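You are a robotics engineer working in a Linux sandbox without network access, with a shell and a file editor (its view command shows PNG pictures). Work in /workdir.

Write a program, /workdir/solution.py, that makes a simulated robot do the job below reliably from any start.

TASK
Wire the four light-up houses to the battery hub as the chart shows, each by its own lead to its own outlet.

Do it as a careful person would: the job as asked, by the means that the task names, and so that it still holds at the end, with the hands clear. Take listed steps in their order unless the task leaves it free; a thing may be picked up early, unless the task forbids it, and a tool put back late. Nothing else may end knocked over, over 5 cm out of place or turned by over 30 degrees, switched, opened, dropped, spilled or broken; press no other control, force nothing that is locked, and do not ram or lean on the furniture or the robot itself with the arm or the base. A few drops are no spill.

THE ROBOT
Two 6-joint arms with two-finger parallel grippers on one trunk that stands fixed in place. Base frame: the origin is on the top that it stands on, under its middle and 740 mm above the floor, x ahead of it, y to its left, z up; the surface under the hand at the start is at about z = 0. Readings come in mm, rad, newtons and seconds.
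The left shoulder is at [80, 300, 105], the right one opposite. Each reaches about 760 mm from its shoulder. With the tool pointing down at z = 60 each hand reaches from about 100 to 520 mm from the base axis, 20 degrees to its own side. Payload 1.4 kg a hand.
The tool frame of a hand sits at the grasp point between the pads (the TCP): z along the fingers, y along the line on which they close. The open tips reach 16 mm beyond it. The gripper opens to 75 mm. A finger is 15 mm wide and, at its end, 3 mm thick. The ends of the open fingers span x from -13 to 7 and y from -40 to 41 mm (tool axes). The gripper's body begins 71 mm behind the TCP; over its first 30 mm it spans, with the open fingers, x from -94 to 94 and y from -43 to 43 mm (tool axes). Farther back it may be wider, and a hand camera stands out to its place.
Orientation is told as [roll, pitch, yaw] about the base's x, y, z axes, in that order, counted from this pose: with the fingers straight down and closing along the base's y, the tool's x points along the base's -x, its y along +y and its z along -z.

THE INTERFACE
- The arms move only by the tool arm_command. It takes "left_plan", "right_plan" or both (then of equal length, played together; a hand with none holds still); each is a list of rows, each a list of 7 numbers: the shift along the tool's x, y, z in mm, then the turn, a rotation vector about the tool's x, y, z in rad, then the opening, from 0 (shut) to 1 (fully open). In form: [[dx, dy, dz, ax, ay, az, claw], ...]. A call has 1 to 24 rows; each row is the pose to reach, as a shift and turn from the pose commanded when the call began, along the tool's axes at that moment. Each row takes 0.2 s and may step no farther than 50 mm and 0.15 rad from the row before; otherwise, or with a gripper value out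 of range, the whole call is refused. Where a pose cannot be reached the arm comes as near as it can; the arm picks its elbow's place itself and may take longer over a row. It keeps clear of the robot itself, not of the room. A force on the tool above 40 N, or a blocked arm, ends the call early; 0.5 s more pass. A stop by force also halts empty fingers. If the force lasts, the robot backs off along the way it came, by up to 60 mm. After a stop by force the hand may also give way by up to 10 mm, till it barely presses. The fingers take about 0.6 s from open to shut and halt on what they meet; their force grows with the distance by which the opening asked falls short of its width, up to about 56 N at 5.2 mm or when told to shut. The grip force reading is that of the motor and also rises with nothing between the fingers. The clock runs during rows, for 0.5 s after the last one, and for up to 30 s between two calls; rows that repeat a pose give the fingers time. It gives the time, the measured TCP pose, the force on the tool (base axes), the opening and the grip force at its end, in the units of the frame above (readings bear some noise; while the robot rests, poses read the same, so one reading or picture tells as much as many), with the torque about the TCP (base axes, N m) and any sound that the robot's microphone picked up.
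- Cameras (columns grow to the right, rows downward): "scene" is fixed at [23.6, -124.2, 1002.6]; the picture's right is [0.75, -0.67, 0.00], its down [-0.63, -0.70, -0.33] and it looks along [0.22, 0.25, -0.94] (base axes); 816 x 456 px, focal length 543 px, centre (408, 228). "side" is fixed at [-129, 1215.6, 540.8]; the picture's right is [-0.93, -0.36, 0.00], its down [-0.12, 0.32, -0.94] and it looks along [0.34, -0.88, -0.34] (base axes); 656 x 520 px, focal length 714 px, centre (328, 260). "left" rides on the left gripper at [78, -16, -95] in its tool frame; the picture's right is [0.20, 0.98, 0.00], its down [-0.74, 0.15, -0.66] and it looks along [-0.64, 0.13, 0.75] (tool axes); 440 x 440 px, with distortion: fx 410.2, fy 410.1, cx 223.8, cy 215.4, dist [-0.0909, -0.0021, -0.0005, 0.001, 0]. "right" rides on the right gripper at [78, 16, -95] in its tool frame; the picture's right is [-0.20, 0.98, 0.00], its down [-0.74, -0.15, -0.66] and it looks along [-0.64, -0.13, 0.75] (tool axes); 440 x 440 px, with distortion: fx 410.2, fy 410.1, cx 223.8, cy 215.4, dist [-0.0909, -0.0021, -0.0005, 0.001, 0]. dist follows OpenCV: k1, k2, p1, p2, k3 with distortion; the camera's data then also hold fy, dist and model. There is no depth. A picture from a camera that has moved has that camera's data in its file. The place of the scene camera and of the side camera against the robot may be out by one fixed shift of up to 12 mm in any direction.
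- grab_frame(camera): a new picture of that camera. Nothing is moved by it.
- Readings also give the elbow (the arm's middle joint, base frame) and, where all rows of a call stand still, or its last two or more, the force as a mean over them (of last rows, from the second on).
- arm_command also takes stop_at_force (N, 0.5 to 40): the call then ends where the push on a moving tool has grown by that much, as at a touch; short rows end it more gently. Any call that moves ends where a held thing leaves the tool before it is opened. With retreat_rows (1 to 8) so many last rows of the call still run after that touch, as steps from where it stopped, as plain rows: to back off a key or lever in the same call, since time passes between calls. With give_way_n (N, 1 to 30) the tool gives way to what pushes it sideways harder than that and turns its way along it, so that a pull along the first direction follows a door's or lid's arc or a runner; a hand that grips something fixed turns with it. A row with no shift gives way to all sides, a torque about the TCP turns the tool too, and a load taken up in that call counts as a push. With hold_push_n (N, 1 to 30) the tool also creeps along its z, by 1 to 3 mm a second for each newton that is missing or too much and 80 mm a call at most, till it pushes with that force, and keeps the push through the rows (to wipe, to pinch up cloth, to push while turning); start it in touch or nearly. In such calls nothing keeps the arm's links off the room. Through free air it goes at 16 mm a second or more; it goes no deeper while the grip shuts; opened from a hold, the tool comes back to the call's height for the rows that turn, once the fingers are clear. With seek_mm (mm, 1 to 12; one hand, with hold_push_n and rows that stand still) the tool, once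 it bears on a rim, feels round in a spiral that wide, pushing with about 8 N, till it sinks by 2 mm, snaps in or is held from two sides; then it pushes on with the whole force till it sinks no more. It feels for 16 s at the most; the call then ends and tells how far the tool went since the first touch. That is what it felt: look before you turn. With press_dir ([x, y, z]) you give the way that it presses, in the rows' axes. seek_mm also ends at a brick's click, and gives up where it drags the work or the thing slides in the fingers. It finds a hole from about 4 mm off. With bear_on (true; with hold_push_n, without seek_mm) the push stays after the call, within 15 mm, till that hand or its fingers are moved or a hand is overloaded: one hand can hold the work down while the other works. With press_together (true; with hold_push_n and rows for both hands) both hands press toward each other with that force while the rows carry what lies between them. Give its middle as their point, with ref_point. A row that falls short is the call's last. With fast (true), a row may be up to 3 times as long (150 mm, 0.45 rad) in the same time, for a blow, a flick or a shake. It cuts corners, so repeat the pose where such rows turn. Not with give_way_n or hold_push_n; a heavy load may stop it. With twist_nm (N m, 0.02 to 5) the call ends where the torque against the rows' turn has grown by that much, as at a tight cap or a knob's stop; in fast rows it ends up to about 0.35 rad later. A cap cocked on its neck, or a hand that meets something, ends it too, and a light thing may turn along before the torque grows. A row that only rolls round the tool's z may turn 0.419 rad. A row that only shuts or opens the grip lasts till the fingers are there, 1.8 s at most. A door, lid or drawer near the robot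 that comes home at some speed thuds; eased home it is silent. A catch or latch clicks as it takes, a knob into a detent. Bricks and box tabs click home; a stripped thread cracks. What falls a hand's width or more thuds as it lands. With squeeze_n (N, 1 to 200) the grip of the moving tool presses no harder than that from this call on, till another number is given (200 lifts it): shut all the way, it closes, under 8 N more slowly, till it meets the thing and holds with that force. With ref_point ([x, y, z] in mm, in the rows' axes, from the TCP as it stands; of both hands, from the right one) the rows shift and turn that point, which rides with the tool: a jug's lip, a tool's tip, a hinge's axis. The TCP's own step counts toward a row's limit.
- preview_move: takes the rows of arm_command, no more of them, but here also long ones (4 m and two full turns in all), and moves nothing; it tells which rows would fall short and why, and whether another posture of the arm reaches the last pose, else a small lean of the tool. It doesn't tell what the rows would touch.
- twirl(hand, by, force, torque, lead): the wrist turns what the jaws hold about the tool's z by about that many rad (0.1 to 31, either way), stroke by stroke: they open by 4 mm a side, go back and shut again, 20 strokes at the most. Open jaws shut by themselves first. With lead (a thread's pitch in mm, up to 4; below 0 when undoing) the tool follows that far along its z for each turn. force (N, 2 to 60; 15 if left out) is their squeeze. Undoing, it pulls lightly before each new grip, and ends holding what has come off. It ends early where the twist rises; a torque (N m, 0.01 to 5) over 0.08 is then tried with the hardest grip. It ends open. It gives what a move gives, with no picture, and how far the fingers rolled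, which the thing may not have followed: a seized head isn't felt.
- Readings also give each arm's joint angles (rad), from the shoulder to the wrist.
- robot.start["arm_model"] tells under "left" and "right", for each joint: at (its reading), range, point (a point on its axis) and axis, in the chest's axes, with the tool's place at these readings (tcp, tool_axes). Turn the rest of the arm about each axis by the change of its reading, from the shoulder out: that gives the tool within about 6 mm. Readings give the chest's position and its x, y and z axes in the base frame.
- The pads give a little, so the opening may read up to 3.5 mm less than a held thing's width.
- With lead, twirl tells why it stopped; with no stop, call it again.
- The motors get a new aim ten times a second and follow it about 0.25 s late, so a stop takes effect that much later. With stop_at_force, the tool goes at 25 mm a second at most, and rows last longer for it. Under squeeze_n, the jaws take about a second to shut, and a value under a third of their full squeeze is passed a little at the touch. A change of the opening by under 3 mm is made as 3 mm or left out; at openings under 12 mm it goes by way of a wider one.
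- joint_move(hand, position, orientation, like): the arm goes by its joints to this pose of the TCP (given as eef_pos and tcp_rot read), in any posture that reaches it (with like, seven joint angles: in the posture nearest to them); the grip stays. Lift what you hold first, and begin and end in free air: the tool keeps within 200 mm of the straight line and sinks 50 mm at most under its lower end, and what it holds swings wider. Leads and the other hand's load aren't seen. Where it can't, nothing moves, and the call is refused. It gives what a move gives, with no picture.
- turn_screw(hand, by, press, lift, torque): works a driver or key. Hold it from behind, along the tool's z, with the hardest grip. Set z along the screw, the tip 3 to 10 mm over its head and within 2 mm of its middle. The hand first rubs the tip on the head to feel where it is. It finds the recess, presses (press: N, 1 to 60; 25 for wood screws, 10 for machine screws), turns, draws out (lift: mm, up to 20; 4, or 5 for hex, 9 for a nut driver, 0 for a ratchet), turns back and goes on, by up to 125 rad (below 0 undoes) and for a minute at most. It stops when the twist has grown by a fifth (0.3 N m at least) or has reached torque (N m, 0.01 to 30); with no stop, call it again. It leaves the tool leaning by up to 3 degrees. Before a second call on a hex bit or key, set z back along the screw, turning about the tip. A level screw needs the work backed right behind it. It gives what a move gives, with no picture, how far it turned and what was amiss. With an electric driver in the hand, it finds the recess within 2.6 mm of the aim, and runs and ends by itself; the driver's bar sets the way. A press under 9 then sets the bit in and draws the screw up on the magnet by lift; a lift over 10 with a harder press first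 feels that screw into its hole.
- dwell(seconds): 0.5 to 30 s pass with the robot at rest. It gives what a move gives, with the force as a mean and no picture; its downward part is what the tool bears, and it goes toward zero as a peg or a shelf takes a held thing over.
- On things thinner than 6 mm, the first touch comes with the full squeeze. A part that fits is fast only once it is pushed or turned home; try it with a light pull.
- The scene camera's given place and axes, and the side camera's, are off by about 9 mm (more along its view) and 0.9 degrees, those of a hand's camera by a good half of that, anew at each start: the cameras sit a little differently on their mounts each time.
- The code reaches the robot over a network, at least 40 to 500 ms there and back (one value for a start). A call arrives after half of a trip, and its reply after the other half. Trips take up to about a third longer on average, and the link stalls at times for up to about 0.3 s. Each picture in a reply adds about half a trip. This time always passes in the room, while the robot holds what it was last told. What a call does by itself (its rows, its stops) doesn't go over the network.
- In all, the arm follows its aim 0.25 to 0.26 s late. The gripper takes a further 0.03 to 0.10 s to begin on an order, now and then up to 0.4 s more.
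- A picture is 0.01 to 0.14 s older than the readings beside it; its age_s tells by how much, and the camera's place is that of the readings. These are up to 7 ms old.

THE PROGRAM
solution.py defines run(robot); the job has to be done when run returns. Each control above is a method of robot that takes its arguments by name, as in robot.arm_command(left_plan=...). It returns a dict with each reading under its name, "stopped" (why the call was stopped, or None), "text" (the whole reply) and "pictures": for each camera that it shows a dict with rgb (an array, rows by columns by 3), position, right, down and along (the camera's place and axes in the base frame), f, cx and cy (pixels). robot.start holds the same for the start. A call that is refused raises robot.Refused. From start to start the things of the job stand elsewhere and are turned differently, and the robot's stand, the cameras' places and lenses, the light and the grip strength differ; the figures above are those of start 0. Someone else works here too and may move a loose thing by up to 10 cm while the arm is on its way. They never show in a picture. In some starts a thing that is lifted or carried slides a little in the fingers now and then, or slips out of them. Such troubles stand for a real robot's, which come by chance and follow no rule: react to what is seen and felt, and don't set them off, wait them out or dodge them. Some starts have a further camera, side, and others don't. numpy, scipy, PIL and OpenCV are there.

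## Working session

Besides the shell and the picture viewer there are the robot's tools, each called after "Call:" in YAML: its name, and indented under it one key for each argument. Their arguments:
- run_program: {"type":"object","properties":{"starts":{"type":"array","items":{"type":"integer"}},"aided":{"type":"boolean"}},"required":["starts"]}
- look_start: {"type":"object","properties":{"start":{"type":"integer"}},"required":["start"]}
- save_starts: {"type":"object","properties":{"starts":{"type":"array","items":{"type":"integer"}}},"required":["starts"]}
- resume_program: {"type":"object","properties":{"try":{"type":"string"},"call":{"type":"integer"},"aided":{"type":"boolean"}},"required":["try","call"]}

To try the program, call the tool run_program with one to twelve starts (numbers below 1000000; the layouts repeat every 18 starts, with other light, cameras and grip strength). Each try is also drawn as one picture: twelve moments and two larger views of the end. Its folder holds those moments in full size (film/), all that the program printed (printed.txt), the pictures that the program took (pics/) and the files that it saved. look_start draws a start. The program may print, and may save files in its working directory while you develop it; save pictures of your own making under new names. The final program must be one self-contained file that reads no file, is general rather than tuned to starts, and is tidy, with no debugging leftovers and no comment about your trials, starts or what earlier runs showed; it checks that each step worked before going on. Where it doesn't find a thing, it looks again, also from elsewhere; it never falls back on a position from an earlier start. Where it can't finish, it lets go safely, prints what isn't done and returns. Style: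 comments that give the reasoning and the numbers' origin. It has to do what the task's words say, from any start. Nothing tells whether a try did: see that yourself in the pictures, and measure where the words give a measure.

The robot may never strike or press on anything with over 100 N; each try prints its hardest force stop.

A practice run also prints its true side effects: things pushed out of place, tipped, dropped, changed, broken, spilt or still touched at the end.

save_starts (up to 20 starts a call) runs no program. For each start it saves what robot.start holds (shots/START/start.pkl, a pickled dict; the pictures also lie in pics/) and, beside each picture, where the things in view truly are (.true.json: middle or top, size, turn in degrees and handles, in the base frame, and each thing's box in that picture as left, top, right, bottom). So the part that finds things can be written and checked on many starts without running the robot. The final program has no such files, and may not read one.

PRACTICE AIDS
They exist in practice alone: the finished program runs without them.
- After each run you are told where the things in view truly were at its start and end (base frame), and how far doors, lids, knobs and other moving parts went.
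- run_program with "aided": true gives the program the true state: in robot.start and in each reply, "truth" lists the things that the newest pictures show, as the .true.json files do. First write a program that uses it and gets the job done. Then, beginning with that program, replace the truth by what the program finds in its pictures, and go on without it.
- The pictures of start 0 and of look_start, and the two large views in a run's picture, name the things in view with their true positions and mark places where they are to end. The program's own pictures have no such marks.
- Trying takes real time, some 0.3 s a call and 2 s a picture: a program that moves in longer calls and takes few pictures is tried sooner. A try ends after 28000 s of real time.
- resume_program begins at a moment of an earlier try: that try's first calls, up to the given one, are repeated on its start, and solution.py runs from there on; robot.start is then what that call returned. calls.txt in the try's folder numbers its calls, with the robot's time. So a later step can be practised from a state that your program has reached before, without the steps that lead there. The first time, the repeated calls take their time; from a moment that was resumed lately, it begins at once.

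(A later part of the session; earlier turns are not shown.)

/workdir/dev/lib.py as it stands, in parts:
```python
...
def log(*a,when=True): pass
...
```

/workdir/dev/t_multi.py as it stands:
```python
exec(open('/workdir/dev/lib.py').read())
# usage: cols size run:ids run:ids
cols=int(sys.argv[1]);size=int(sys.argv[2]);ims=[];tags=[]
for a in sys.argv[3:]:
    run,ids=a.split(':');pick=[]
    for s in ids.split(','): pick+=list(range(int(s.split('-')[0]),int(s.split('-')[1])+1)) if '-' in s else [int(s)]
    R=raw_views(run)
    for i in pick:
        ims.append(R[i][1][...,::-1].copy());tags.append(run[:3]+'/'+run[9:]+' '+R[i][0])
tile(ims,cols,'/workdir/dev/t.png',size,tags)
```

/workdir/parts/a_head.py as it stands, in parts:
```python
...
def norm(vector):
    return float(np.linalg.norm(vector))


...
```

View /workdir/runs/040_start104/film.png

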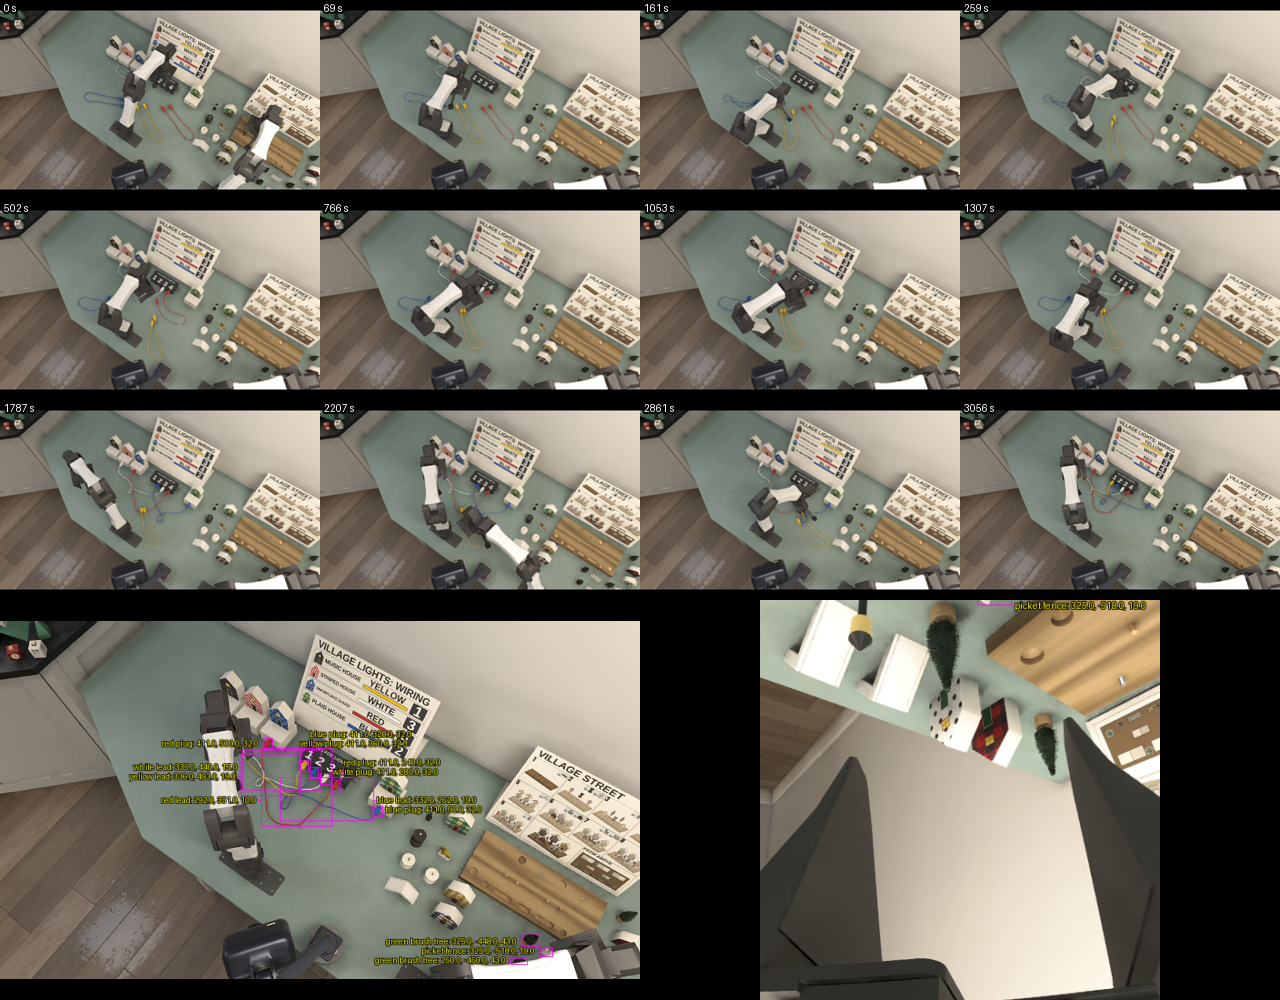

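```bash
cd /workdir && python3 - <<'E'
import glob,re,numpy as np
for r in sorted(glob.glob('runs/0[34]*')):
    try: L=open(r+'/log.txt').read().splitlines()
    except Exception: continue
    hits=[]
    for l in L:
        if ' note ' in l:
            P=[np.array([float(x) for x in p.split(',')]) for p in re.findall(r'\[+(-?\d+,\s*-?\d+,\s*-?\d+)\]',l)]
            if len(P)==2 and np.linalg.norm((P[0]-P[1])[:2])<26: hits.append((int(l.split()[0]),l.split()[1],l.split()[3],round(float(np.linalg.norm((P[0]-P[1])[:2])))))
    if hits: print(r[5:],len(hits),hits[0],hits[-1][0],'nogrip',sum('no grip' in l for l in L))
E
python3 dev/t_multi.py 4 400 040_start104:130,131,205,206,272,324,430,568 040_start111:215; sed -n 56,212p parts/d_find.py
```

```text
030_start50 11 (605, 'v144', 'yellow', 17) 1138 nogrip 10
031_start63 3 (439, 'v120', 'yellow', 24) 447 nogrip 1
032_start67 1 (314, 'v74', 'red', 24) 314 nogrip 1
032_start68 2 (611, 'v158', 'blue', 17) 615 nogrip 2
038_start81 1 (567, 'v99', 'yellow', 18) 567 nogrip 2
038_start88 1 (466, 'v93', 'red', 23) 466 nogrip 3
039_start101 2 (721, 'v145', 'yellow', 21) 726 nogrip 4
040_start104 22 (561, 'v131', 'yellow', 18) 2698 nogrip 19
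040_start109 1 (255, 'v46', 'red', 23) 255 nogrip 0
040_start114 3 (610, 'v139', 'yellow', 21) 759 nogrip 1

def cord_end(view, colour, pose):
    """From -1 to 1: how much more of the colour shows behind a plug at this pose,
    where its boot and cord belong, than ahead of it."""
    along = np.r_[-31:-16:2.0, 17:32:2.0]
    uv = view.project(pose.at(np.outer(along, X)))
    body = cv2.convexHull(view.project(pose.at(PLUG_BODY)).astype(np.float32))
    seen = np.array([cv2.pointPolygonTest(body, tuple(p), True) < -2 for p in uv.tolist()])
    if colour != "white":       # the nearer of pin and boot shows against the body too
        seen |= (abs(along) < PIN_TIP) & (along * pose.inv().at(view.pose.p)[0] > 0)
    like = sample(view.likeness(colour), uv)
    return float(np.mean(seen * sample(view.free, uv) * np.sign(along) * (1 - 2 * like)))


def find_plugs(view, colour, known=()):
    """The plugs of this colour that lie on the table, as fits; known are poses to try as well."""
    mask = (view.likeness(colour) * view.free > 0.5).astype(np.uint8)
    thick = cv2.GaussianBlur(cv2.distanceTransform(cv2.morphologyEx(mask, cv2.MORPH_CLOSE, np.ones((3, 3))),
                                                   cv2.DIST_L2, 5), (0, 0), 1.5)
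    rows, cols = np.nonzero((thick >= cv2.dilate(thick, np.ones((7, 7)))) & (thick > 3))
    grid = np.array(list(itertools.product(range(-6, 7, 2), repeat=2)), float)
    fits, tried = [], []
    for k in np.argsort(-thick[rows, cols]):
        uv = np.array([cols[k], rows[k]], float)
        place = view.on_level(uv, PLUG_HALF)
        scale = view.scale(place)
        # A cord is 1.8 mm thick from its middle, a plug 7.5 to 11.
        if (scale < 0.9 or not 3.5 < thick[rows[k], cols[k]] / scale < 14 or place[0] > 560
                or any(norm(place - other) < 12 for other in tried)):
            continue
        tried.append(place)
        tries = []
        for heading in np.arange(24) * np.pi / 12:
            scores = plug_score(view, colour, level(place, heading), grid * scale)
            tries.append((scores.max(), level(view.on_level(uv + grid[scores.argmax()] * scale, PLUG_HALF), heading)))
        tries.sort(key=lambda t: -t[0])
        if tries[0][0] < 0.35:
            continue
        begins = [pose for _, pose in tries[:4]] + [pose for pose in known if norm(pose.p - place) < 25]
        best = max((fit_lying(view, colour, pose) for pose in begins), key=lambda fit: fit.rating)
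        # The body is alike at both ends, so weigh the plug against its reverse.
        pair = [fit_plug(view, colour, best.pose @ level((0, 0, 0), turn)) for turn in (0, np.pi)]
        merits = [fit.rating + 0.3 * cord_end(view, colour, fit.pose) for fit in pair]
        best = pair[np.argmax(merits)]
        best.reverse, best.sureness = pair[np.argmin(merits)].pose, min(np.ptp(merits), 0.25)
        if best.rating > 0.5 and all(norm(best.pose.p - f.pose.p) > 12 for f in fits):
            fits.append(best)
    return fits


def fit_lying(view, colour, guess, roll=0.0, pitch=0.0):
    """A plug that lies on the table, or on a cord, about at this pose, rolled and pitched so far."""
    scale = view.scale(guess.p)
    reach = max(3, round(2.5 * scale))
    flat = level([*guess.p[:2], PLUG_HALF + 3 * roll + 12 * pitch], guess.heading)
    tipped = Pose(R=rot(Y * pitch) @ rot(X * roll))
    doubt = spread_of([12, 12, 4, 0.05 + 0.25 * roll + 0.4 * pitch, 0.05 + 0.15 * pitch, 0.2], flat.R)
    fit = fit_shape(view, plug_shape(colour), flat @ tipped, doubt, (reach, reach, 3, 2, 2), guess @ tipped)
    if scale > 2:       # from close by, glossy faces show their true edges beyond the colour
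        fit = fit_shape(view, plug_shape(colour, bounding), flat @ tipped, doubt, (3, 2, 2), fit.pose)
    fit.rating = (fit.support + plug_score(view, colour, fit.pose, np.zeros((1, 2)))[0]) / 2
    return fit


def unrolled(pose):
    """The pads will roll a plug square, so its roll does not count; nor does a pitch within the fits' error."""
    pitch = -np.arcsin(pose.R[2, 0])
    return level(pose.p, pose.heading) @ Pose(R=rot(Y * pitch * ramp(abs(pitch), 0.04, 0.1)))


def fit_plug(view, colour, guess):
    """Mostly a plug lies flat, but a twisted cord may hold it up on an edge, or nose down."""
    fit = fit_lying(view, colour, guess)
    if 0.35 < fit.rating < 0.9:
        tipped = max((fit_lying(view, colour, level(guess.p, guess.heading), roll, pitch)
                      for roll, pitch in ((np.pi / 4, 0), (0, 0.5), (np.pi / 4, 0.5))), key=lambda f: f.rating)
        if tipped.rating > max(0.8, fit.rating + 0.08):
            tipped.pose = unrolled(tipped.pose)
            return tipped
    return fit


def crossings(view, colour, pose):
    """The places along a plug at which other leads' cords lie across its body."""
    def shown(y):
        uv = view.project(pose.at(along[:, None] * X + [0, y, PLUG_HALF + 1.5]))
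        like = sum(sample(view.likeness(c), uv) for c in COLOURS if c != colour) * sample(view.free, uv)
        return along[(like > 0.6) & (abs(along) < PLUG_FRONT + abs(y))]

    along = np.arange(-24, 25, 1.0)
    over = shown(0)
    if len(over) < 2:       # a cord is 3.6 mm thick
        return along[:0]
    # Beside the plug, cords that lie farther off on the table show too.
    return np.r_[over, [x for y in (-10, 10) for x in shown(y) if abs(over - x).min() < 10]]


def own_lead_near(view, colour, pose):
    """Does more of its own lead lie across a plug's front half, or close by? The pin would scoop that up."""
    parts = [pose.at(part) for part in (PLUG_BODY, PLUG_BOOT, PLUG_PIN)]
    beside = view.hiding(parts, round(1.6 * view.scale(pose.p))).free
    grid = np.array(list(itertools.product(range(-4, 33), range(-12, 13), [0])))
    return (sample(view.strands(colour) * beside, view.project(pose.at(grid))) > 0.7).sum() > 10      # mm2


def hanging_cords(view, colour, plug):
    """The other leads whose cords hang on the held plug. Such a cord hides the plug or
    the fingers' ends, while the cords on the table are hidden by them."""
    stub = np.vstack([circle(-X * 22, 2.2), circle(-X * 33, 2.2)])
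    fingers = [view.tool.at(part) for part in finger_parts(14)]
    parts = [plug.at(part) for part in (PLUG_BODY, PLUG_BOOT, stub)] + fingers[:2]
    covered = cv2.erode(view.whole.free - view.whole.hiding(parts, 0).free, np.ones((5, 5)))
    beside = view.whole.hiding([np.vstack(parts + fingers)], 4).free

    def hangs(other):
        mask = cv2.morphologyEx(np.uint8(view.strands(other) > 0.7), cv2.MORPH_OPEN, np.ones((6, 6)))
        if other == "white":        # gloss looks white too, but does not run on beside the hand
            count, pieces = cv2.connectedComponents(mask)
            mask = np.isin(pieces, [k for k in range(1, count) if beside[pieces == k].sum() > 100])
        return (mask * covered).sum() > 50      # a cord is 12 px thick there; less may show past the outline

    return {other for other in COLOURS if other != colour and hangs(other)}


CORD_Z, CORD_STEP = 3.0, 6.0


def on_cord(view, colour, pose, reach, swing):
    """The pose on a cord, x along it, that lies within reach mm beside this one and
    is turned by swing at most; and how plainly the cord shows there, from 0 to 1."""
    grid = np.meshgrid(np.arange(-reach, reach + 0.1, 0.8), np.arange(-swing, swing + 0.01, 0.1))
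    aside, turn = (v.ravel() for v in grid)
    # Rows of probes along a cord that is 3.6 mm thick: three on it, two beside it.
    probes = np.arange(-7.5, 8, 1.5)[:, None] + 1j * np.array([0, -1.2, 1.2, -4.5, 4.5])
    probes = 1j * aside[:, None, None] + np.exp(1j * turn)[:, None, None] * probes
    uv = view.project(pose.at(np.stack([probes.real, probes.imag, 0 * probes.real], axis=-1)))
    scores = sample(view.strands(colour) * view.free, uv).mean(axis=1) @ [0.4, 0.3, 0.3, -0.4, -0.4]
    best = (scores - 0.02 * abs(aside) - 0.3 * abs(turn) * (swing < 3)).argmax()
    return pose @ level(Y * aside[best], turn[best]), float(scores[best])


def trace_cord(view, colour, start, swing=0.6):
    """Poses along a cord from this one on, and whether it goes on out of sight.
    Where it hangs in the air, they lie where it shows against the table."""
    here, ahead = view.on_level(view.project(start.at([0 * X, X])), CORD_Z)
    pose, score = on_cord(view, colour, level(here, np.arctan2(*(ahead - here)[1::-1])), 12, swing)
    path, gap = [], 0
    # Other cords may hide it for some steps.
    while gap < 5 and len(path) < CORD_LENGTH / CORD_STEP:
        gap = 0 if score > 0.3 else gap + 1
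        path.append(pose)
        pose = pose @ Pose(X * CORD_STEP)
        if view.scale(pose.p) < 1 or not view.sees(pose.at(box((0, -3, 0), (7, 3, 0)))).all():
            return path[:len(path) - gap], True
        found, score = on_cord(view, colour, pose, 2.4 + 0.8 * gap, 0.6)
        pose = found if score > 0.3 else pose
    return path[:len(path) - gap], False
```

View /workdir/dev/t.png

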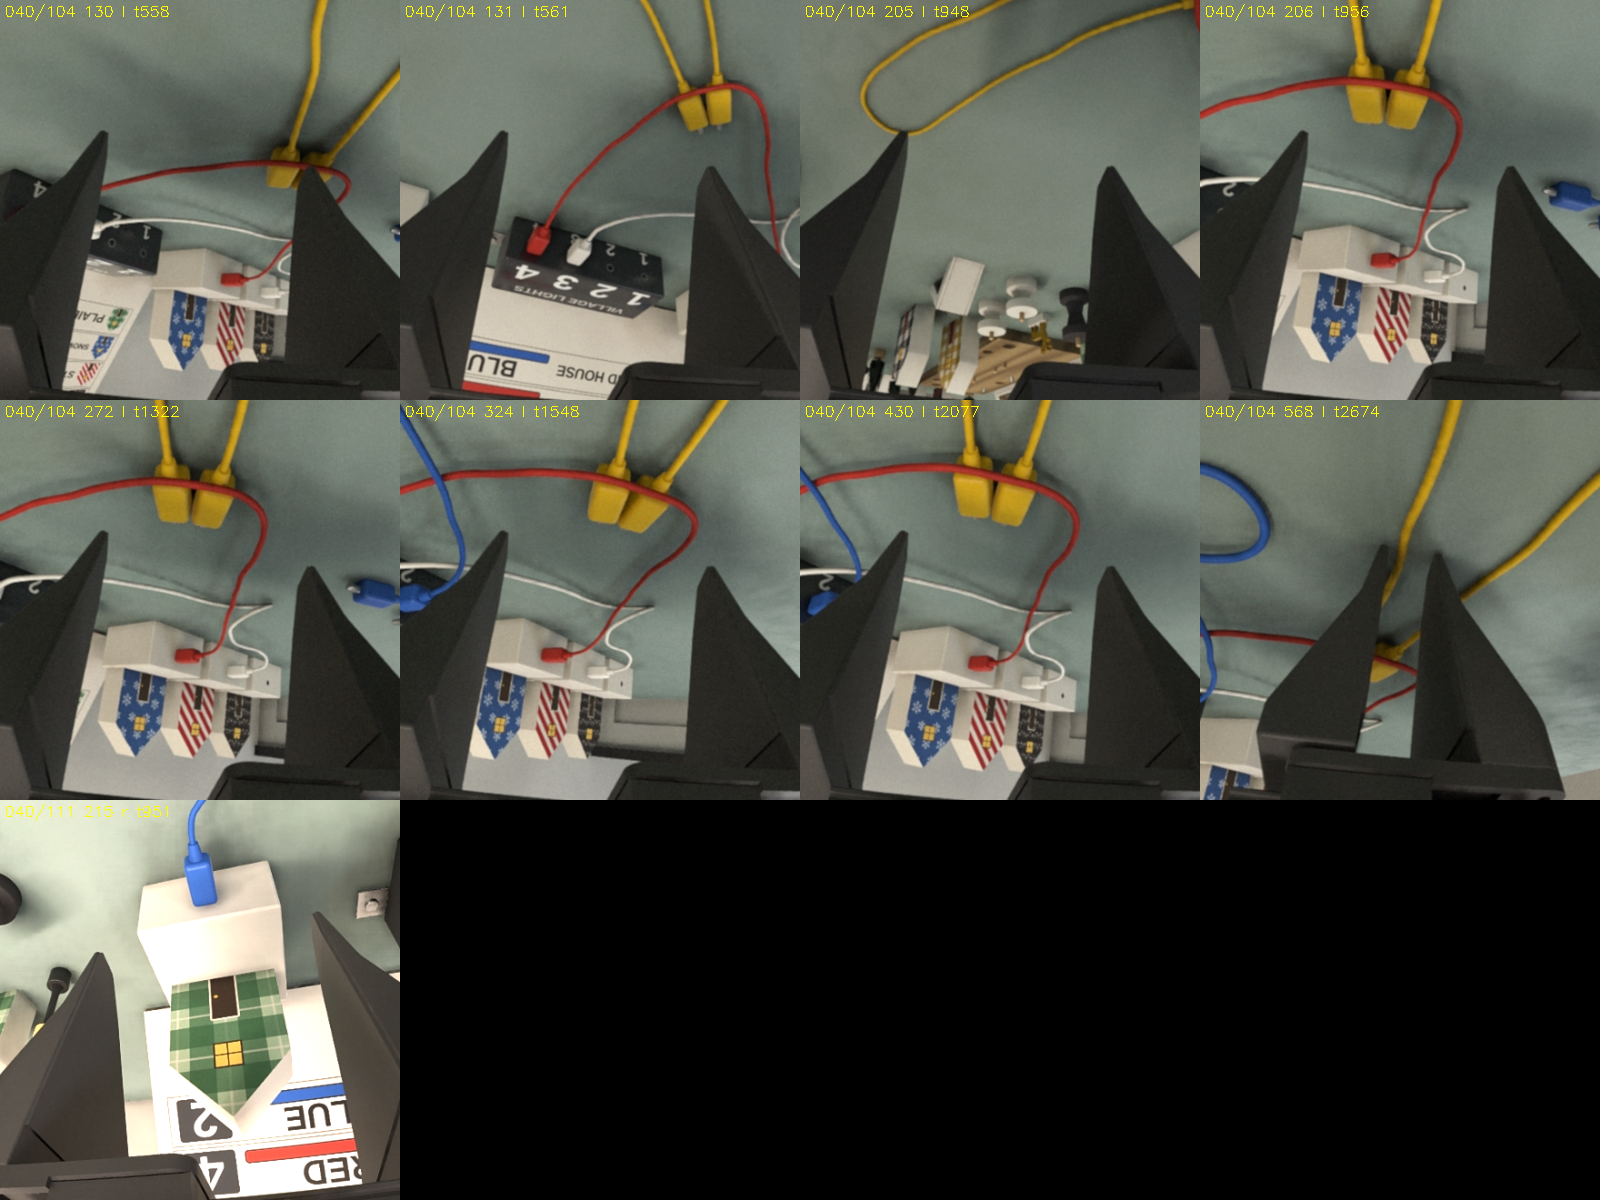

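```bash
cd /workdir && wc -l parts/* && cat parts/h_job.py
```

```text
    90 parts/a_head.py
   304 parts/b_view.py
   191 parts/c_shapes.py
   212 parts/d_find.py
   288 parts/e_arm.py
   350 parts/f_room.py
   171 parts/g_survey.py
   690 parts/h_job.py
  2296 total

# ---------------------------------------------------------------- the wiring

class Grip:
    """A way to take a plug by its flanks, or a cord. The fingers tilt toward the pin
    (or, turned, toward the cord) and may lean aside to keep off a plinth."""
    PLUG_IN_TILT = 0.5      # less, and the fingers' beaks meet the house; more, and the camera nears the table

    def __init__(self, tilt, turned=False, lean=0.0, opening=34, deeper=0):
        # The fingertips end by the body's middle, their lowest corner 3.6 mm over the table: above the cords.
        up = 16 * np.cos(tilt) + max(7 * np.sin(tilt), -3 * np.sin(tilt)) - 3.9 + 12 * abs(lean) - deeper
        hand = hand_pose([2 * np.cos(tilt) - 16 * np.sin(tilt) - 1.6, 0, up], 0, tilt)
        self.facing = Pose(R=rot(Z * np.pi * turned))
        self.tool = self.facing @ Pose(R=rot(X * lean)) @ hand
        self.held = (self.facing @ hand).inv()      # the pads roll the plug square to them
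        self.tilt, self.turned, self.opening = tilt, turned, opening
        self.plugs_in = tilt == self.PLUG_IN_TILT and not turned
        self.cost = 3 * abs(lean) + (34 - opening) / 16 + (self.PLUG_IN_TILT - tilt) + 0.9 * turned
        self.name = f"tilt {tilt} turned {turned} lean {lean} open {opening}"  # DEBUG

    def on(self, plug, up=0, along=0):
        return (plug @ Pose(X * along) @ self.tool).moved(Z * up)

    def over(self, plug):
        """From here the camera has the plug just above the fingertips."""
        return self.on(plug, 42).moved(-30 * self.tilt * (plug @ self.facing).R[:, 0])


# Close to an arm's base, the hand has to lean away from it.
GRIPS = [Grip(tilt, turned, lean, opening) for tilt in (0.5, 0.3, 0.1, -0.15, -0.35) for turned in (False, True)
         for lean, opening in ((0, 34), (0, 26), (-0.15, 26), (0.15, 26), (-0.3, 26), (0.3, 26))]
PLAIN_GRIP = GRIPS[0]
# A cord lies lower than a plug's middle, so that these bring the fingertips down to the table.
CORD_GRIPS = [Grip(tilt, turned, 0, 17) for tilt in (0.3, 0.1, 0.5, -0.2) for turned in (False, True)]
# A hard push or pull, row by row, as parts of its peak; a longer one would count as a blocked arm.
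PULSE = np.array([0.3, 0.5, 0.75, 0.95, 1, 0.8, 0.5, 0.25, 0.1, 0.1])


class Job:
    """Chooses and carries out the steps. Costs rank the options; 1 is about a step that is a little awkward."""

    def __init__(self, robot):
        self.room = Room()
        self.hands = Hands(robot, self.room)
        self.held = None            # a held plug's pose in the tool's frame
        self.order = []             # the leads in the order of wiring
        self.lead = None            # the one whose turn it is
        self.colour = None          # the one in hand, or about to be
        self.last_seen = None       # its plug's pose when it last lay on the table
        self.tries = 0              # since a plug went in
        self.clearings = {}         # by colour: moves to make way for this lead
        self.failures = []          # the arm and its pose for each grip that came to nothing
        self.chance = np.random.default_rng(0)

    # ---- looking

    def survey(self):
        """Makes sure of the hands' cameras, then finds the sockets and reads the chart."""
        for arm in self.hands.arms:
            with contextlib.suppress(Trouble):      # clear of the table, and bent enough to go anywhere
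                arm.move(Pose(arm.pose.p + [-30, 0, 35], rot(-Y * 0.25) @ arm.pose.R))
            for retry in range(4):
                if arm.eye is None:
                    arm.move(hand_pose(arm.kin.base + [250, -60 * retry * np.sign(arm.kin.base[1]), 140], 0, 0.15))
                    arm.find_camera()
            if arm.eye is None:
                raise Trouble(f"the {arm.side} camera does not show the fingers")
        self.hands.park(self.hands.arms[1])
        self.hands.busy = self.hands.arms[0]
        find_fixtures(self.hands, self.room)
        read_chart(self.hands, self.room)

    def sight(self, view, fixture, guess):
        """The fit of a fixture in this view."""
        fit = fit_shape(view, fixture.shape, guess, spread_of([3, 3, 3, 0.02, 0.02, 0.02]), (8, 6, 4, 3, 2, 2))
        if fit.support < 0.8:
            fits = search(view, fixture.shape, [guess.moved(Y * y) for y in (-10, 10)])
            fits = [f for f in fits if norm(f.pose.p - guess.p) < 35]
            fit = max([fit] + fits, key=lambda f: f.support * min(f.count, 60))
        taken = [(fit.pose @ s.home).at(part) for s in self.room.sockets if s.fixture is fixture and s.filled
                 for part in (PLUG_BODY, PLUG_BOOT)]
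        fit = fit_shape(view.hiding(taken, 3), fixture.shape, fit.pose, spread_of([3] * 3 + [0.03] * 3), (3, 2, 2))
        log("    sight", show(fit.pose), round(fit.support, 2), fit.count)
        if fit.support < 0.62 or fit.count < 30:
            raise Trouble("a socket could not be made out")
        return fit

    def check_hold(self, arm, view, fresh=False):
        """Is the plug still held, and how? The pads fix its y, its roll and its yaw."""
        if not 11.5 < arm.width < 15.5:
            raise Trouble(f"the {self.colour} plug is not held well: the fingers are {arm.width:.1f} mm apart")
        shape, guess = held_shape(self.colour, view.tool), view.tool @ self.held
        known = fit_shape(view.whole, shape, guess, spread_of([0.1] * 3 + [0.002] * 3), (2,))
        best = known
        if fresh or known.support < 0.75:
            free = spread_of([3, 0.15, 3, 0.03, 0.08, 0.015], guess.R)
            best = fit_shape(view.whole, shape, guess, free, (6, 4, 3, 2, 2))
            if best.support < 0.7:
                begins = [guess @ Pose([x, 0, z], rot(Y * pitch))
                          for x, z, pitch in itertools.product((-5, 0, 5), (-3, 0, 3), (-0.25, 0, 0.25))]
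                best = max([best] + [fit_shape(view.whole, shape, b, free, (6, 4, 3, 2, 2)) for b in begins],
                           key=lambda fit: fit.support)
        # A white plug before a white plinth shows few edges: only a clearly better fit means that it slid.
        if fresh or best.support > known.support + 0.15:
            self.held = view.tool.inv() @ best.pose
        log("    hold", show(PLAIN_GRIP.tool @ self.held), "w", arm.width, "known", round(known.support, 2), "best", round(best.support, 2), best.count, when=best is not known)

    def inspect(self, view, socket, guess):
        """Sees from the free hand whether a plug is in the socket and how deep;
        gives its pose and the fixture's fit."""
        fixture = self.sight(view, socket.fixture, guess)
        seat = fixture.pose @ socket.home
        along = spread_of([2, 0.5, 0.5, 0.05, 0.02, 0.02], seat.R)
        fit = max((fit_shape(view, seated_shape(socket.colour), seat @ Pose(-X * out), along, (4, 3, 2, 2))
                   for out in (0, 3.5, 7)), key=lambda f: f.support)
        inside = sample(view.likeness(socket.colour), view.project(fit.pose.at(box((-12, -4, 3), (8, 4, 7))))).mean()
        socket.filled = fit.support > 0.45 and inside > 0.4
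        socket.depth = PIN_LENGTH + (seat.inv() @ fit.pose).p[0] if socket.filled else 0.0
        socket.checked = True
        log("  inspect", socket.colour, socket.name, show(seat.inv() @ fit.pose), "support", round(fit.support, 2), fit.count, "inside", round(float(inside), 2))
        return fit.pose, fixture

    # ---- choosing

    def room_for(self, arm, grip, plug, but=None):
        """The clearance of this grip on a plug at this pose; very low if the arm
        cannot reach it, and 15 mm farther."""
        poses = [grip.on(plug), grip.over(plug)]
        outward = level(arm.kin.base, arm.kin.bearing(plug.p)).R[:, 0]
        if any(arm.kin.solve(pose.moved(15 * outward))[1] < 0.12 for pose in poses):
            return -99
        clearance = self.hands.clearance(arm, grip.opening, but)
        return min(clearance(pose) for pose in poses)

    def sockets_for(self, arm, colour):
        return [s for s in self.room.open_sockets(colour) if arm.kin.solve(PLAIN_GRIP.on(s.seat))[1] > 0.15]

    def resting_place(self, arm, held, start, but=None, taken=()):
        """A spot and a heading at which this hand can lay a plug down, and a hand that
        reaches its socket can take it up with the plain grip. A plug that only makes
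        way for another lead may do without the latter, but has to get clear."""
        room, colour = self.room, self.colour
        spots, costs = room.parking(colour, start, self.order[:self.order.index(colour)])
        costs += sum(room.crowding(c, spots) * (0.4 if c == colour else 1.4) for c in COLOURS)
        costs += sum(20 * (distances(spots, place.p) < 45) for place in taken)
        if taken:       # no farther than need be, with the cord in tow
            costs += distances(spots, taken[-1].p) / 50
        if colour != self.lead:
            costs += 20 * (room.exposure([self.lead], spots) > 0.35)
        seats = np.array([s.seat.p for s in room.open_sockets(colour)])
        takers = [a for a in self.hands.arms if self.sockets_for(a, colour)]
        options = []
        for spot, cost in zip(spots[costs < 20], costs[costs < 20]):
            bearings = np.array([a.kin.bearing(spot) for a in takers if norm(spot - a.kin.base) < 460])
            for heading in np.arange(-6, 7) * 0.3:
                # The plain grip works up to 1.3 rad off an arm's bearing, and the cord turns a plug back by up to 0.6.
                awkward = max(0, abs(wrap(heading - bearings)).min(initial=np.pi) - 0.7)
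                turning = 0.4 * abs(wrap(heading - start.heading)) + awkward * (1.5 if colour == self.lead else 0.3)
                options.append((cost + distances(seats, spot).min() / 300 + turning + 0.5 * self.whim(),
                                level(spot, heading)))
        clearance = self.hands.clearance(arm, 34, but)
        makeshift, limit = None, np.inf if colour == self.lead or taken else 6.5
        for cost, place in cheapest_first(options):
            if cost > limit:
                break
            hand = place @ held.inv()
            if clearance(hand) > 10 and arm.kin.solve(hand)[1] > 0.15 and arm.kin.solve(hand.moved(Z * 60))[1] > 0.05:
< truncated lines 208-449 >
...llows.
            costs = (abs(distances(spots, pose.p) - 110) / 20 + 2 * covered
                     - (distances(spots, path[-1].p) - norm(pose.p - path[-1].p)) / 30)
            for socket in room.sockets:
                if socket.colour == colour and socket.filled:       # the rest of the cord has to stay slack
                    costs += 99 * (distances(spots, socket.seat.p) > CORD_LENGTH - 100 - back * CORD_STEP)
            cost = back / 10 + sum(room.crowding(c, pose.p[None])[0] * (1 if c == colour else 3) for c in COLOURS)
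            options += [(cost + costs[k] + self.whim(), pose, spots[k]) for k in costs.argsort()[:6] if costs[k] < 50]
        for (_, pose, spot), grip, arm in itertools.product(cheapest_first(options), CORD_GRIPS, self.hands.arms):
            if (self.failed_before(arm, grip.on(pose)) < 0.3 and self.room_for(arm, grip, pose) > 4
                    and self.room_for(arm, grip, Pose(spot + Z * 15, pose.R)) > 4):
                return pose, spot, arm, grip
        return None

    def draw_out(self):
        """Pinches the lead's cord near such a plug and drags that into the open."""
        def locate(view, pose):
            found, score = on_cord(view, colour, pose, 9.6, 0.4)
            log("     cord", found.p.round(1), round(np.degrees(found.heading)), round(score, 2))
            return found if score > 0.3 else pose

        room, colour, known = self.room, self.lead, self.room.loose(self.lead)
        for path in self.cord_paths():
            if self.tries % 5 and any(p not in known for p in room.loose(colour)):
                return      # the plug has turned up on the way, or elsewhere than it was thought to lie
            pinch = self.choose_pinch(path)
            if pinch:
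                break
        else:
            room.forget(colour)
            hunt(self.hands, room, colour, 99, None, 0.7 * np.sin(2 * self.tries))
            raise Trouble(f"no hand can get at the {colour} cord")
        pose, spot, arm, grip = pinch
        log("CHOOSE cord", colour, "end", path[-1].p.round(), "at", pose.p.round(), "to", spot, arm.side, grip.name)
        with self.trying(arm, grip.on(pose)):
            self.hands.travel(arm, grip.over(pose), 26)
            pose, score = on_cord(arm.look(), colour, pose, 16, 0.5)
            if score < 0.3:
                raise Trouble(f"the {colour} cord is not where it seemed to be")
            # Held this lightly, the cord slips before it tears.
            pose = self.close_on(arm, grip, pose, locate, leeway=9, squeeze=8)
        log("NOTE pinched", arm.width)
        room.stirred()
        room.forget(colour)
        self.last_seen = Pose((path[-1].p + pose.p) / 2)
        if arm.width < 0.3:     # on a cord the pads read 1 mm apart
            raise Trouble(f"the fingers missed the {colour} cord")
        arm.shift(Z * 20, 60)
        arm.carry(grip.on(Pose(spot + Z * 10, pose.R)))
        self.let_go(arm, 17)

    def plug_in(self, arm, socket):
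        """Lines the pin up by sight, feels it in lightly and pushes it home."""
        def goal(gap, offset=0):
            return fixture @ socket.home @ Pose(-X * (gap + PIN_LENGTH) + offset) @ self.held.inv()

        fixture, aside = socket.fixture.pose, np.zeros(3)
        self.hands.travel(arm, goal(65, Z * 45))
        self.check_carried(arm)
        for attempt in range(6):
            if self.hands.clearance(arm, 14, socket)(socket.seat @ self.held.inv()) < -3:
                raise Trouble(f"the {socket.colour} plug sits askew in the fingers")
            # It comes down close to the face: from behind, it would sweep a cord that arches there into the gap.
            for step, (gap, up) in enumerate([(20, 35)] * (attempt == 0) + [(16, 0)] + [(5, 0)] * 6):
                arm.move(goal(gap, Z * up + aside), 150 if up else 60)
                fixture, tip = self.pin_tip(arm, socket, fixture)
                astray = norm((tip - aside)[1:])
                if gap == 5 and (astray < 0.5 + 0.1 * step or astray > 15):
                    break
            if astray > 5:
                break
            since, seat = arm.q, fixture @ socket.home @ Pose(aside)
            self.press(arm, seat, since, [(-3, 0), (-2, 0), (-1, 0), (-1, 0), (0, 0), (1, 1), (2, 1.5), (3, 2), (3, 2),
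                                          (3, 2), (4, 3), (5, 4), (6.5, 5.5), (8, 7), (8, 7), (8, 7)])
            tip = self.pin_tip(arm, socket, fixture)[1]
            # On the face beside the socket the pin reads 3 mm aside or more. A taut cord lets it sink less far.
            if norm(tip[1:]) < 2.5 and tip[0] > (PIN_ENTERED if norm(tip[1:]) > 1 else 1):
                return self.push_home(arm, socket, fixture, since)
            log("NOTE missed", tip.round(1))
            # The socket takes the pin from 2.4 mm off. Aim against the miss; where none shows, try round about.
            miss = tip[1:] if norm(tip[1:]) > 1.5 else 4 * np.array([np.sin(2.4 * attempt), np.cos(2.4 * attempt)])
            aside = np.r_[0, np.clip(0.5 * aside[1:] - 0.45 * miss, -2.5, 2.5)]
        arm.move(goal(40), 80)
        raise Trouble(f"the {socket.colour} plug did not find {socket.name}")

    def pin_tip(self, arm, socket, fixture):
        """The fixture's pose, and the place of the held plug's tip from the socket's mouth."""
        view = arm.look()
        self.check_hold(arm, view)
        plug = view.tool @ self.held
        fixture = self.sight(view.hiding([plug.at(part) for part in (PLUG_BODY, PLUG_PIN, PLUG_BOOT)], 3),
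                             socket.fixture, fixture).pose
        tip = ((fixture @ socket.home).inv() @ plug).at(X * PIN_TIP) - X * PLUG_FRONT
        log("   tip", tip.round(1), np.degrees(rotvec(((fixture @ socket.home).inv() @ plug).R)).round(1))
        return fixture, tip

    def press(self, arm, seat, since, rows, way=X):
        """Each row: how deep to aim the pin, and with what force; way is the force's, in the seat's frame."""
        aims = [arm.bent(seat @ Pose(X * (depth - PIN_LENGTH)) @ self.held.inv(), seat.R @ way * force,
                         seat.at(X * PLUG_FRONT), since) for depth, force in rows]
        try:
            arm.play(aims)
        except Trouble:
            pass        # the arm takes a hard push for a block and eases off; the picture tells how far it got

    def push_home(self, arm, socket, fixture, since):
        """With the pin in the socket's mouth: short pushes, each harder, until it is home."""
        socket.filled, socket.pushes = True, socket.pushes + 1
        try:
            for peak in (30, 36, 42):
                self.press(arm, fixture @ socket.home, since, [(PIN_LENGTH, force) for force in peak * PULSE])
                log("   pushed", peak)
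                if self.pin_tip(arm, socket, fixture)[1][0] > PIN_HOME:
                    break
        finally:
            self.let_go(arm)
        view = arm.look()
        self.hands.calibration.learn(view, socket.fixture, self.inspect(view, socket, fixture)[1])
        socket.checked = False
        if socket.depth < PIN_HOME:
            raise Trouble(f"the {socket.colour} plug is not home in {socket.name}")
        self.tries = 0

    def pull_out(self, arm, socket, fixture):
        """Tells whether the held plug came out. The soft arm springs back as it does, so the pulls
        are no harder than need be, and slant up from the table."""
        self.room.stirred()
        for peak in (14, 18, 23, 29, 36):
            self.press(arm, fixture @ socket.home, arm.q, [(-15, force) for force in peak * PULSE], 0.5 * Z - X)
            log("NOTE pulled", peak)
            if self.pin_tip(arm, socket, fixture)[1][0] < 0:
                socket.filled, socket.depth = False, 0.0
                return True
        return False

    def push_again(self, socket):
        """Takes hold of a plug that sticks in its socket but is not home. If three pushes have
        not done it, a cord is pinched behind it, and it is plugged in anew."""
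        def locate(view, _):
            nonlocal fixture
            pose, fit = self.inspect(view, socket, fixture)
            fixture = fit.pose
            return pose

        self.colour, fixture = socket.colour, socket.fixture.pose
        arm = min(self.hands.arms, key=lambda a: norm(socket.seat.p - a.kin.base))
        self.hands.travel(arm, PLAIN_GRIP.over(socket.seat), PLAIN_GRIP.opening, socket)
        pose = locate(arm.look(), socket.seat)
        if socket.filled:
            self.last_seen = pose = self.close_on(arm, PLAIN_GRIP, pose, locate, socket)
            self.take_hold(arm, PLAIN_GRIP, pose)
            fixture = self.pin_tip(arm, socket, fixture)[0]
            if socket.pushes in (3, 6) and self.pull_out(arm, socket, fixture):
                self.plug_in(arm, socket)
            else:
                self.push_home(arm, socket, fixture, arm.kin.solve(arm.pose.moved(-X * 5), arm.q)[0])

    # ---- the whole job

    def free_hand(self):
        """After a setback: lays down what is still held, and gets the fingers off the table."""
        arm = self.hands.busy
        if self.held is not None and 11.5 < arm.width < 15.5 and arm.pose.p[2] > 35:
            if self.room.before_row(arm.pose.p) < 60:       # the pin may stick in a socket
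                arm.shift(-X * (70 - self.room.before_row(arm.pose.p)), 80)
            with contextlib.suppress(Trouble):
                if not self.check_carried(arm) & self.room.anchored():
                    return self.lay_down(arm)
            if self.held is not None and arm.width > 11.5:      # then it goes down where it is
                arm.shift(Z * (PLUG_HALF + 3 - (arm.pose @ self.held).p[2]), 60, False)
        if self.held is not None:
            self.last_seen = arm.pose @ self.held
        if self.held is not None or (arm and arm.pose.p[2] < 50):
            self.let_go(arm)
        if arm:
            self.hands.uncorner(arm)

    def move_one_plug(self):
        """One lead is finished before the next is begun, and the others' plugs are
        first moved from where its cord will lie: so the leads don't tangle."""
        room = self.room
        colours = [c for c in COLOURS if room.open_sockets(c)]
        if self.lead not in colours or self.tries > 8:
            for colour in colours:
                hunt(self.hands, room, colour, 4)
            order = sorted(room.lead_order(colours), key=lambda c: c == self.lead)
            self.order = [c for c in COLOURS if c not in colours] + order
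            self.lead, self.last_seen, self.tries, self.clearings = order[0], None, 0, dict.fromkeys(COLOURS, 0)
        if self.last_seen:
            hunt(self.hands, room, self.colour, 3, self.last_seen.p * [1, 1, 0], 0.7 * np.sin(2 * self.tries))
        self.last_seen = choice = None
        # The last lead to be wired is moved first, so that it lies lowest.
        for self.colour in self.order[:self.order.index(self.lead):-1]:
            in_way = [p for p in room.loose(self.colour) if room.exposure([self.lead], [p.pose.p])[0] > 0.5]
            if in_way and self.clearings[self.colour] < 4:
                choice = self.choose(in_way)
                self.clearings[self.colour] += 1 if choice else 2
                if choice:
                    break
        else:
            self.colour = self.lead
            hunt(self.hands, room, self.lead, 3, None, 0.7 * np.sin(2 * self.tries))
            self.tries += 1
            choice = self.choose(room.loose(self.lead)) if self.tries % 5 else None
        for arm in self.hands.arms:
            arm.give = 14 + 4 * max(0, self.tries - 1)      # a cord that winds round others may need a few newtons
        if choice is None:
            return self.draw_out()
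        plug, arm, grip, socket = choice
        self.pick(arm, plug, grip)
        if socket:
            self.plug_in(arm, socket)
        elif self.held is not None:
            self.lay_down(arm)

    def check_fixture(self, fixture, turn):
        """Looks from above at how deep the plugs sit in the hub or in a house."""
        sockets = [s for s in self.room.sockets if s.fixture is fixture]
        view = self.hands.look_at(np.mean([s.seat.p for s in sockets], axis=0), 220, (0.15, 0.3, 0.45),
                                  fixture.pose.heading, turn, 0.3)
        if view is None:
            raise Trouble("there is no place to look at a socket from")
        for socket in sockets:
            self.inspect(view, socket, fixture.pose)
            socket.pushes *= socket.filled

    def wire(self):
        """Takes one step after another, until all plugs were seen home or setbacks pile up with no gain."""
        sockets, setbacks, most = self.room.sockets, 0, 0
        for _ in range(250):
            try:
                self.free_hand()
                shallow = [s for s in sockets if s.shallow and s.pushes < 10]
                emptied = [s for s in sockets if s.pushes and not s.filled]
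                if shallow and setbacks % 4 < 3:
                    self.push_again(shallow[0])
                elif emptied:       # a plug that droops in the socket is hard to see from the side
                    self.check_fixture(emptied[0].fixture, 0.3 * np.sin(2 * setbacks))
                elif not all(s.filled for s in sockets):
                    self.move_one_plug()
                elif not all(s.checked for s in sockets):
                    self.check_fixture(min((s.fixture for s in sockets if not s.checked), key=lambda f: f.pose.p[1]),
                                       0.3 * np.sin(2 * setbacks))
                elif shallow:
                    self.push_again(shallow[0])
                else:
                    return
            except (Trouble, np.linalg.LinAlgError) as trouble:     # a fit to a poor picture may be singular
                print("setback:", trouble)
                log("SETBACK", trouble)
                setbacks += 1
            home = sum(s.depth >= PIN_HOME for s in sockets)
            if home > most:
                setbacks, most = 0, home
            if setbacks > 50:
                return

    def finish(self):
        """Leaves the hands empty and clear of the work, and tells how far the job got."""
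        for _ in range(3):
            try:
                self.free_hand()
                if self.hands.busy:
                    self.hands.park(self.hands.busy)
            except Trouble as trouble:
                print("setback:", trouble)
        undone = [f"{s.colour} lead to {s.name}" for s in self.room.sockets if s.shallow or not s.filled]
        if undone or not self.room.sockets:
            print("not done:", ", ".join(undone) or "no lead is wired")
        else:
            print("all eight plugs are home")


def run(robot):
    job = Job(robot)
    try:
        job.survey()
        job.wire()
    except Trouble as trouble:
        print("gave up:", trouble)
    finally:
        job.finish()
```

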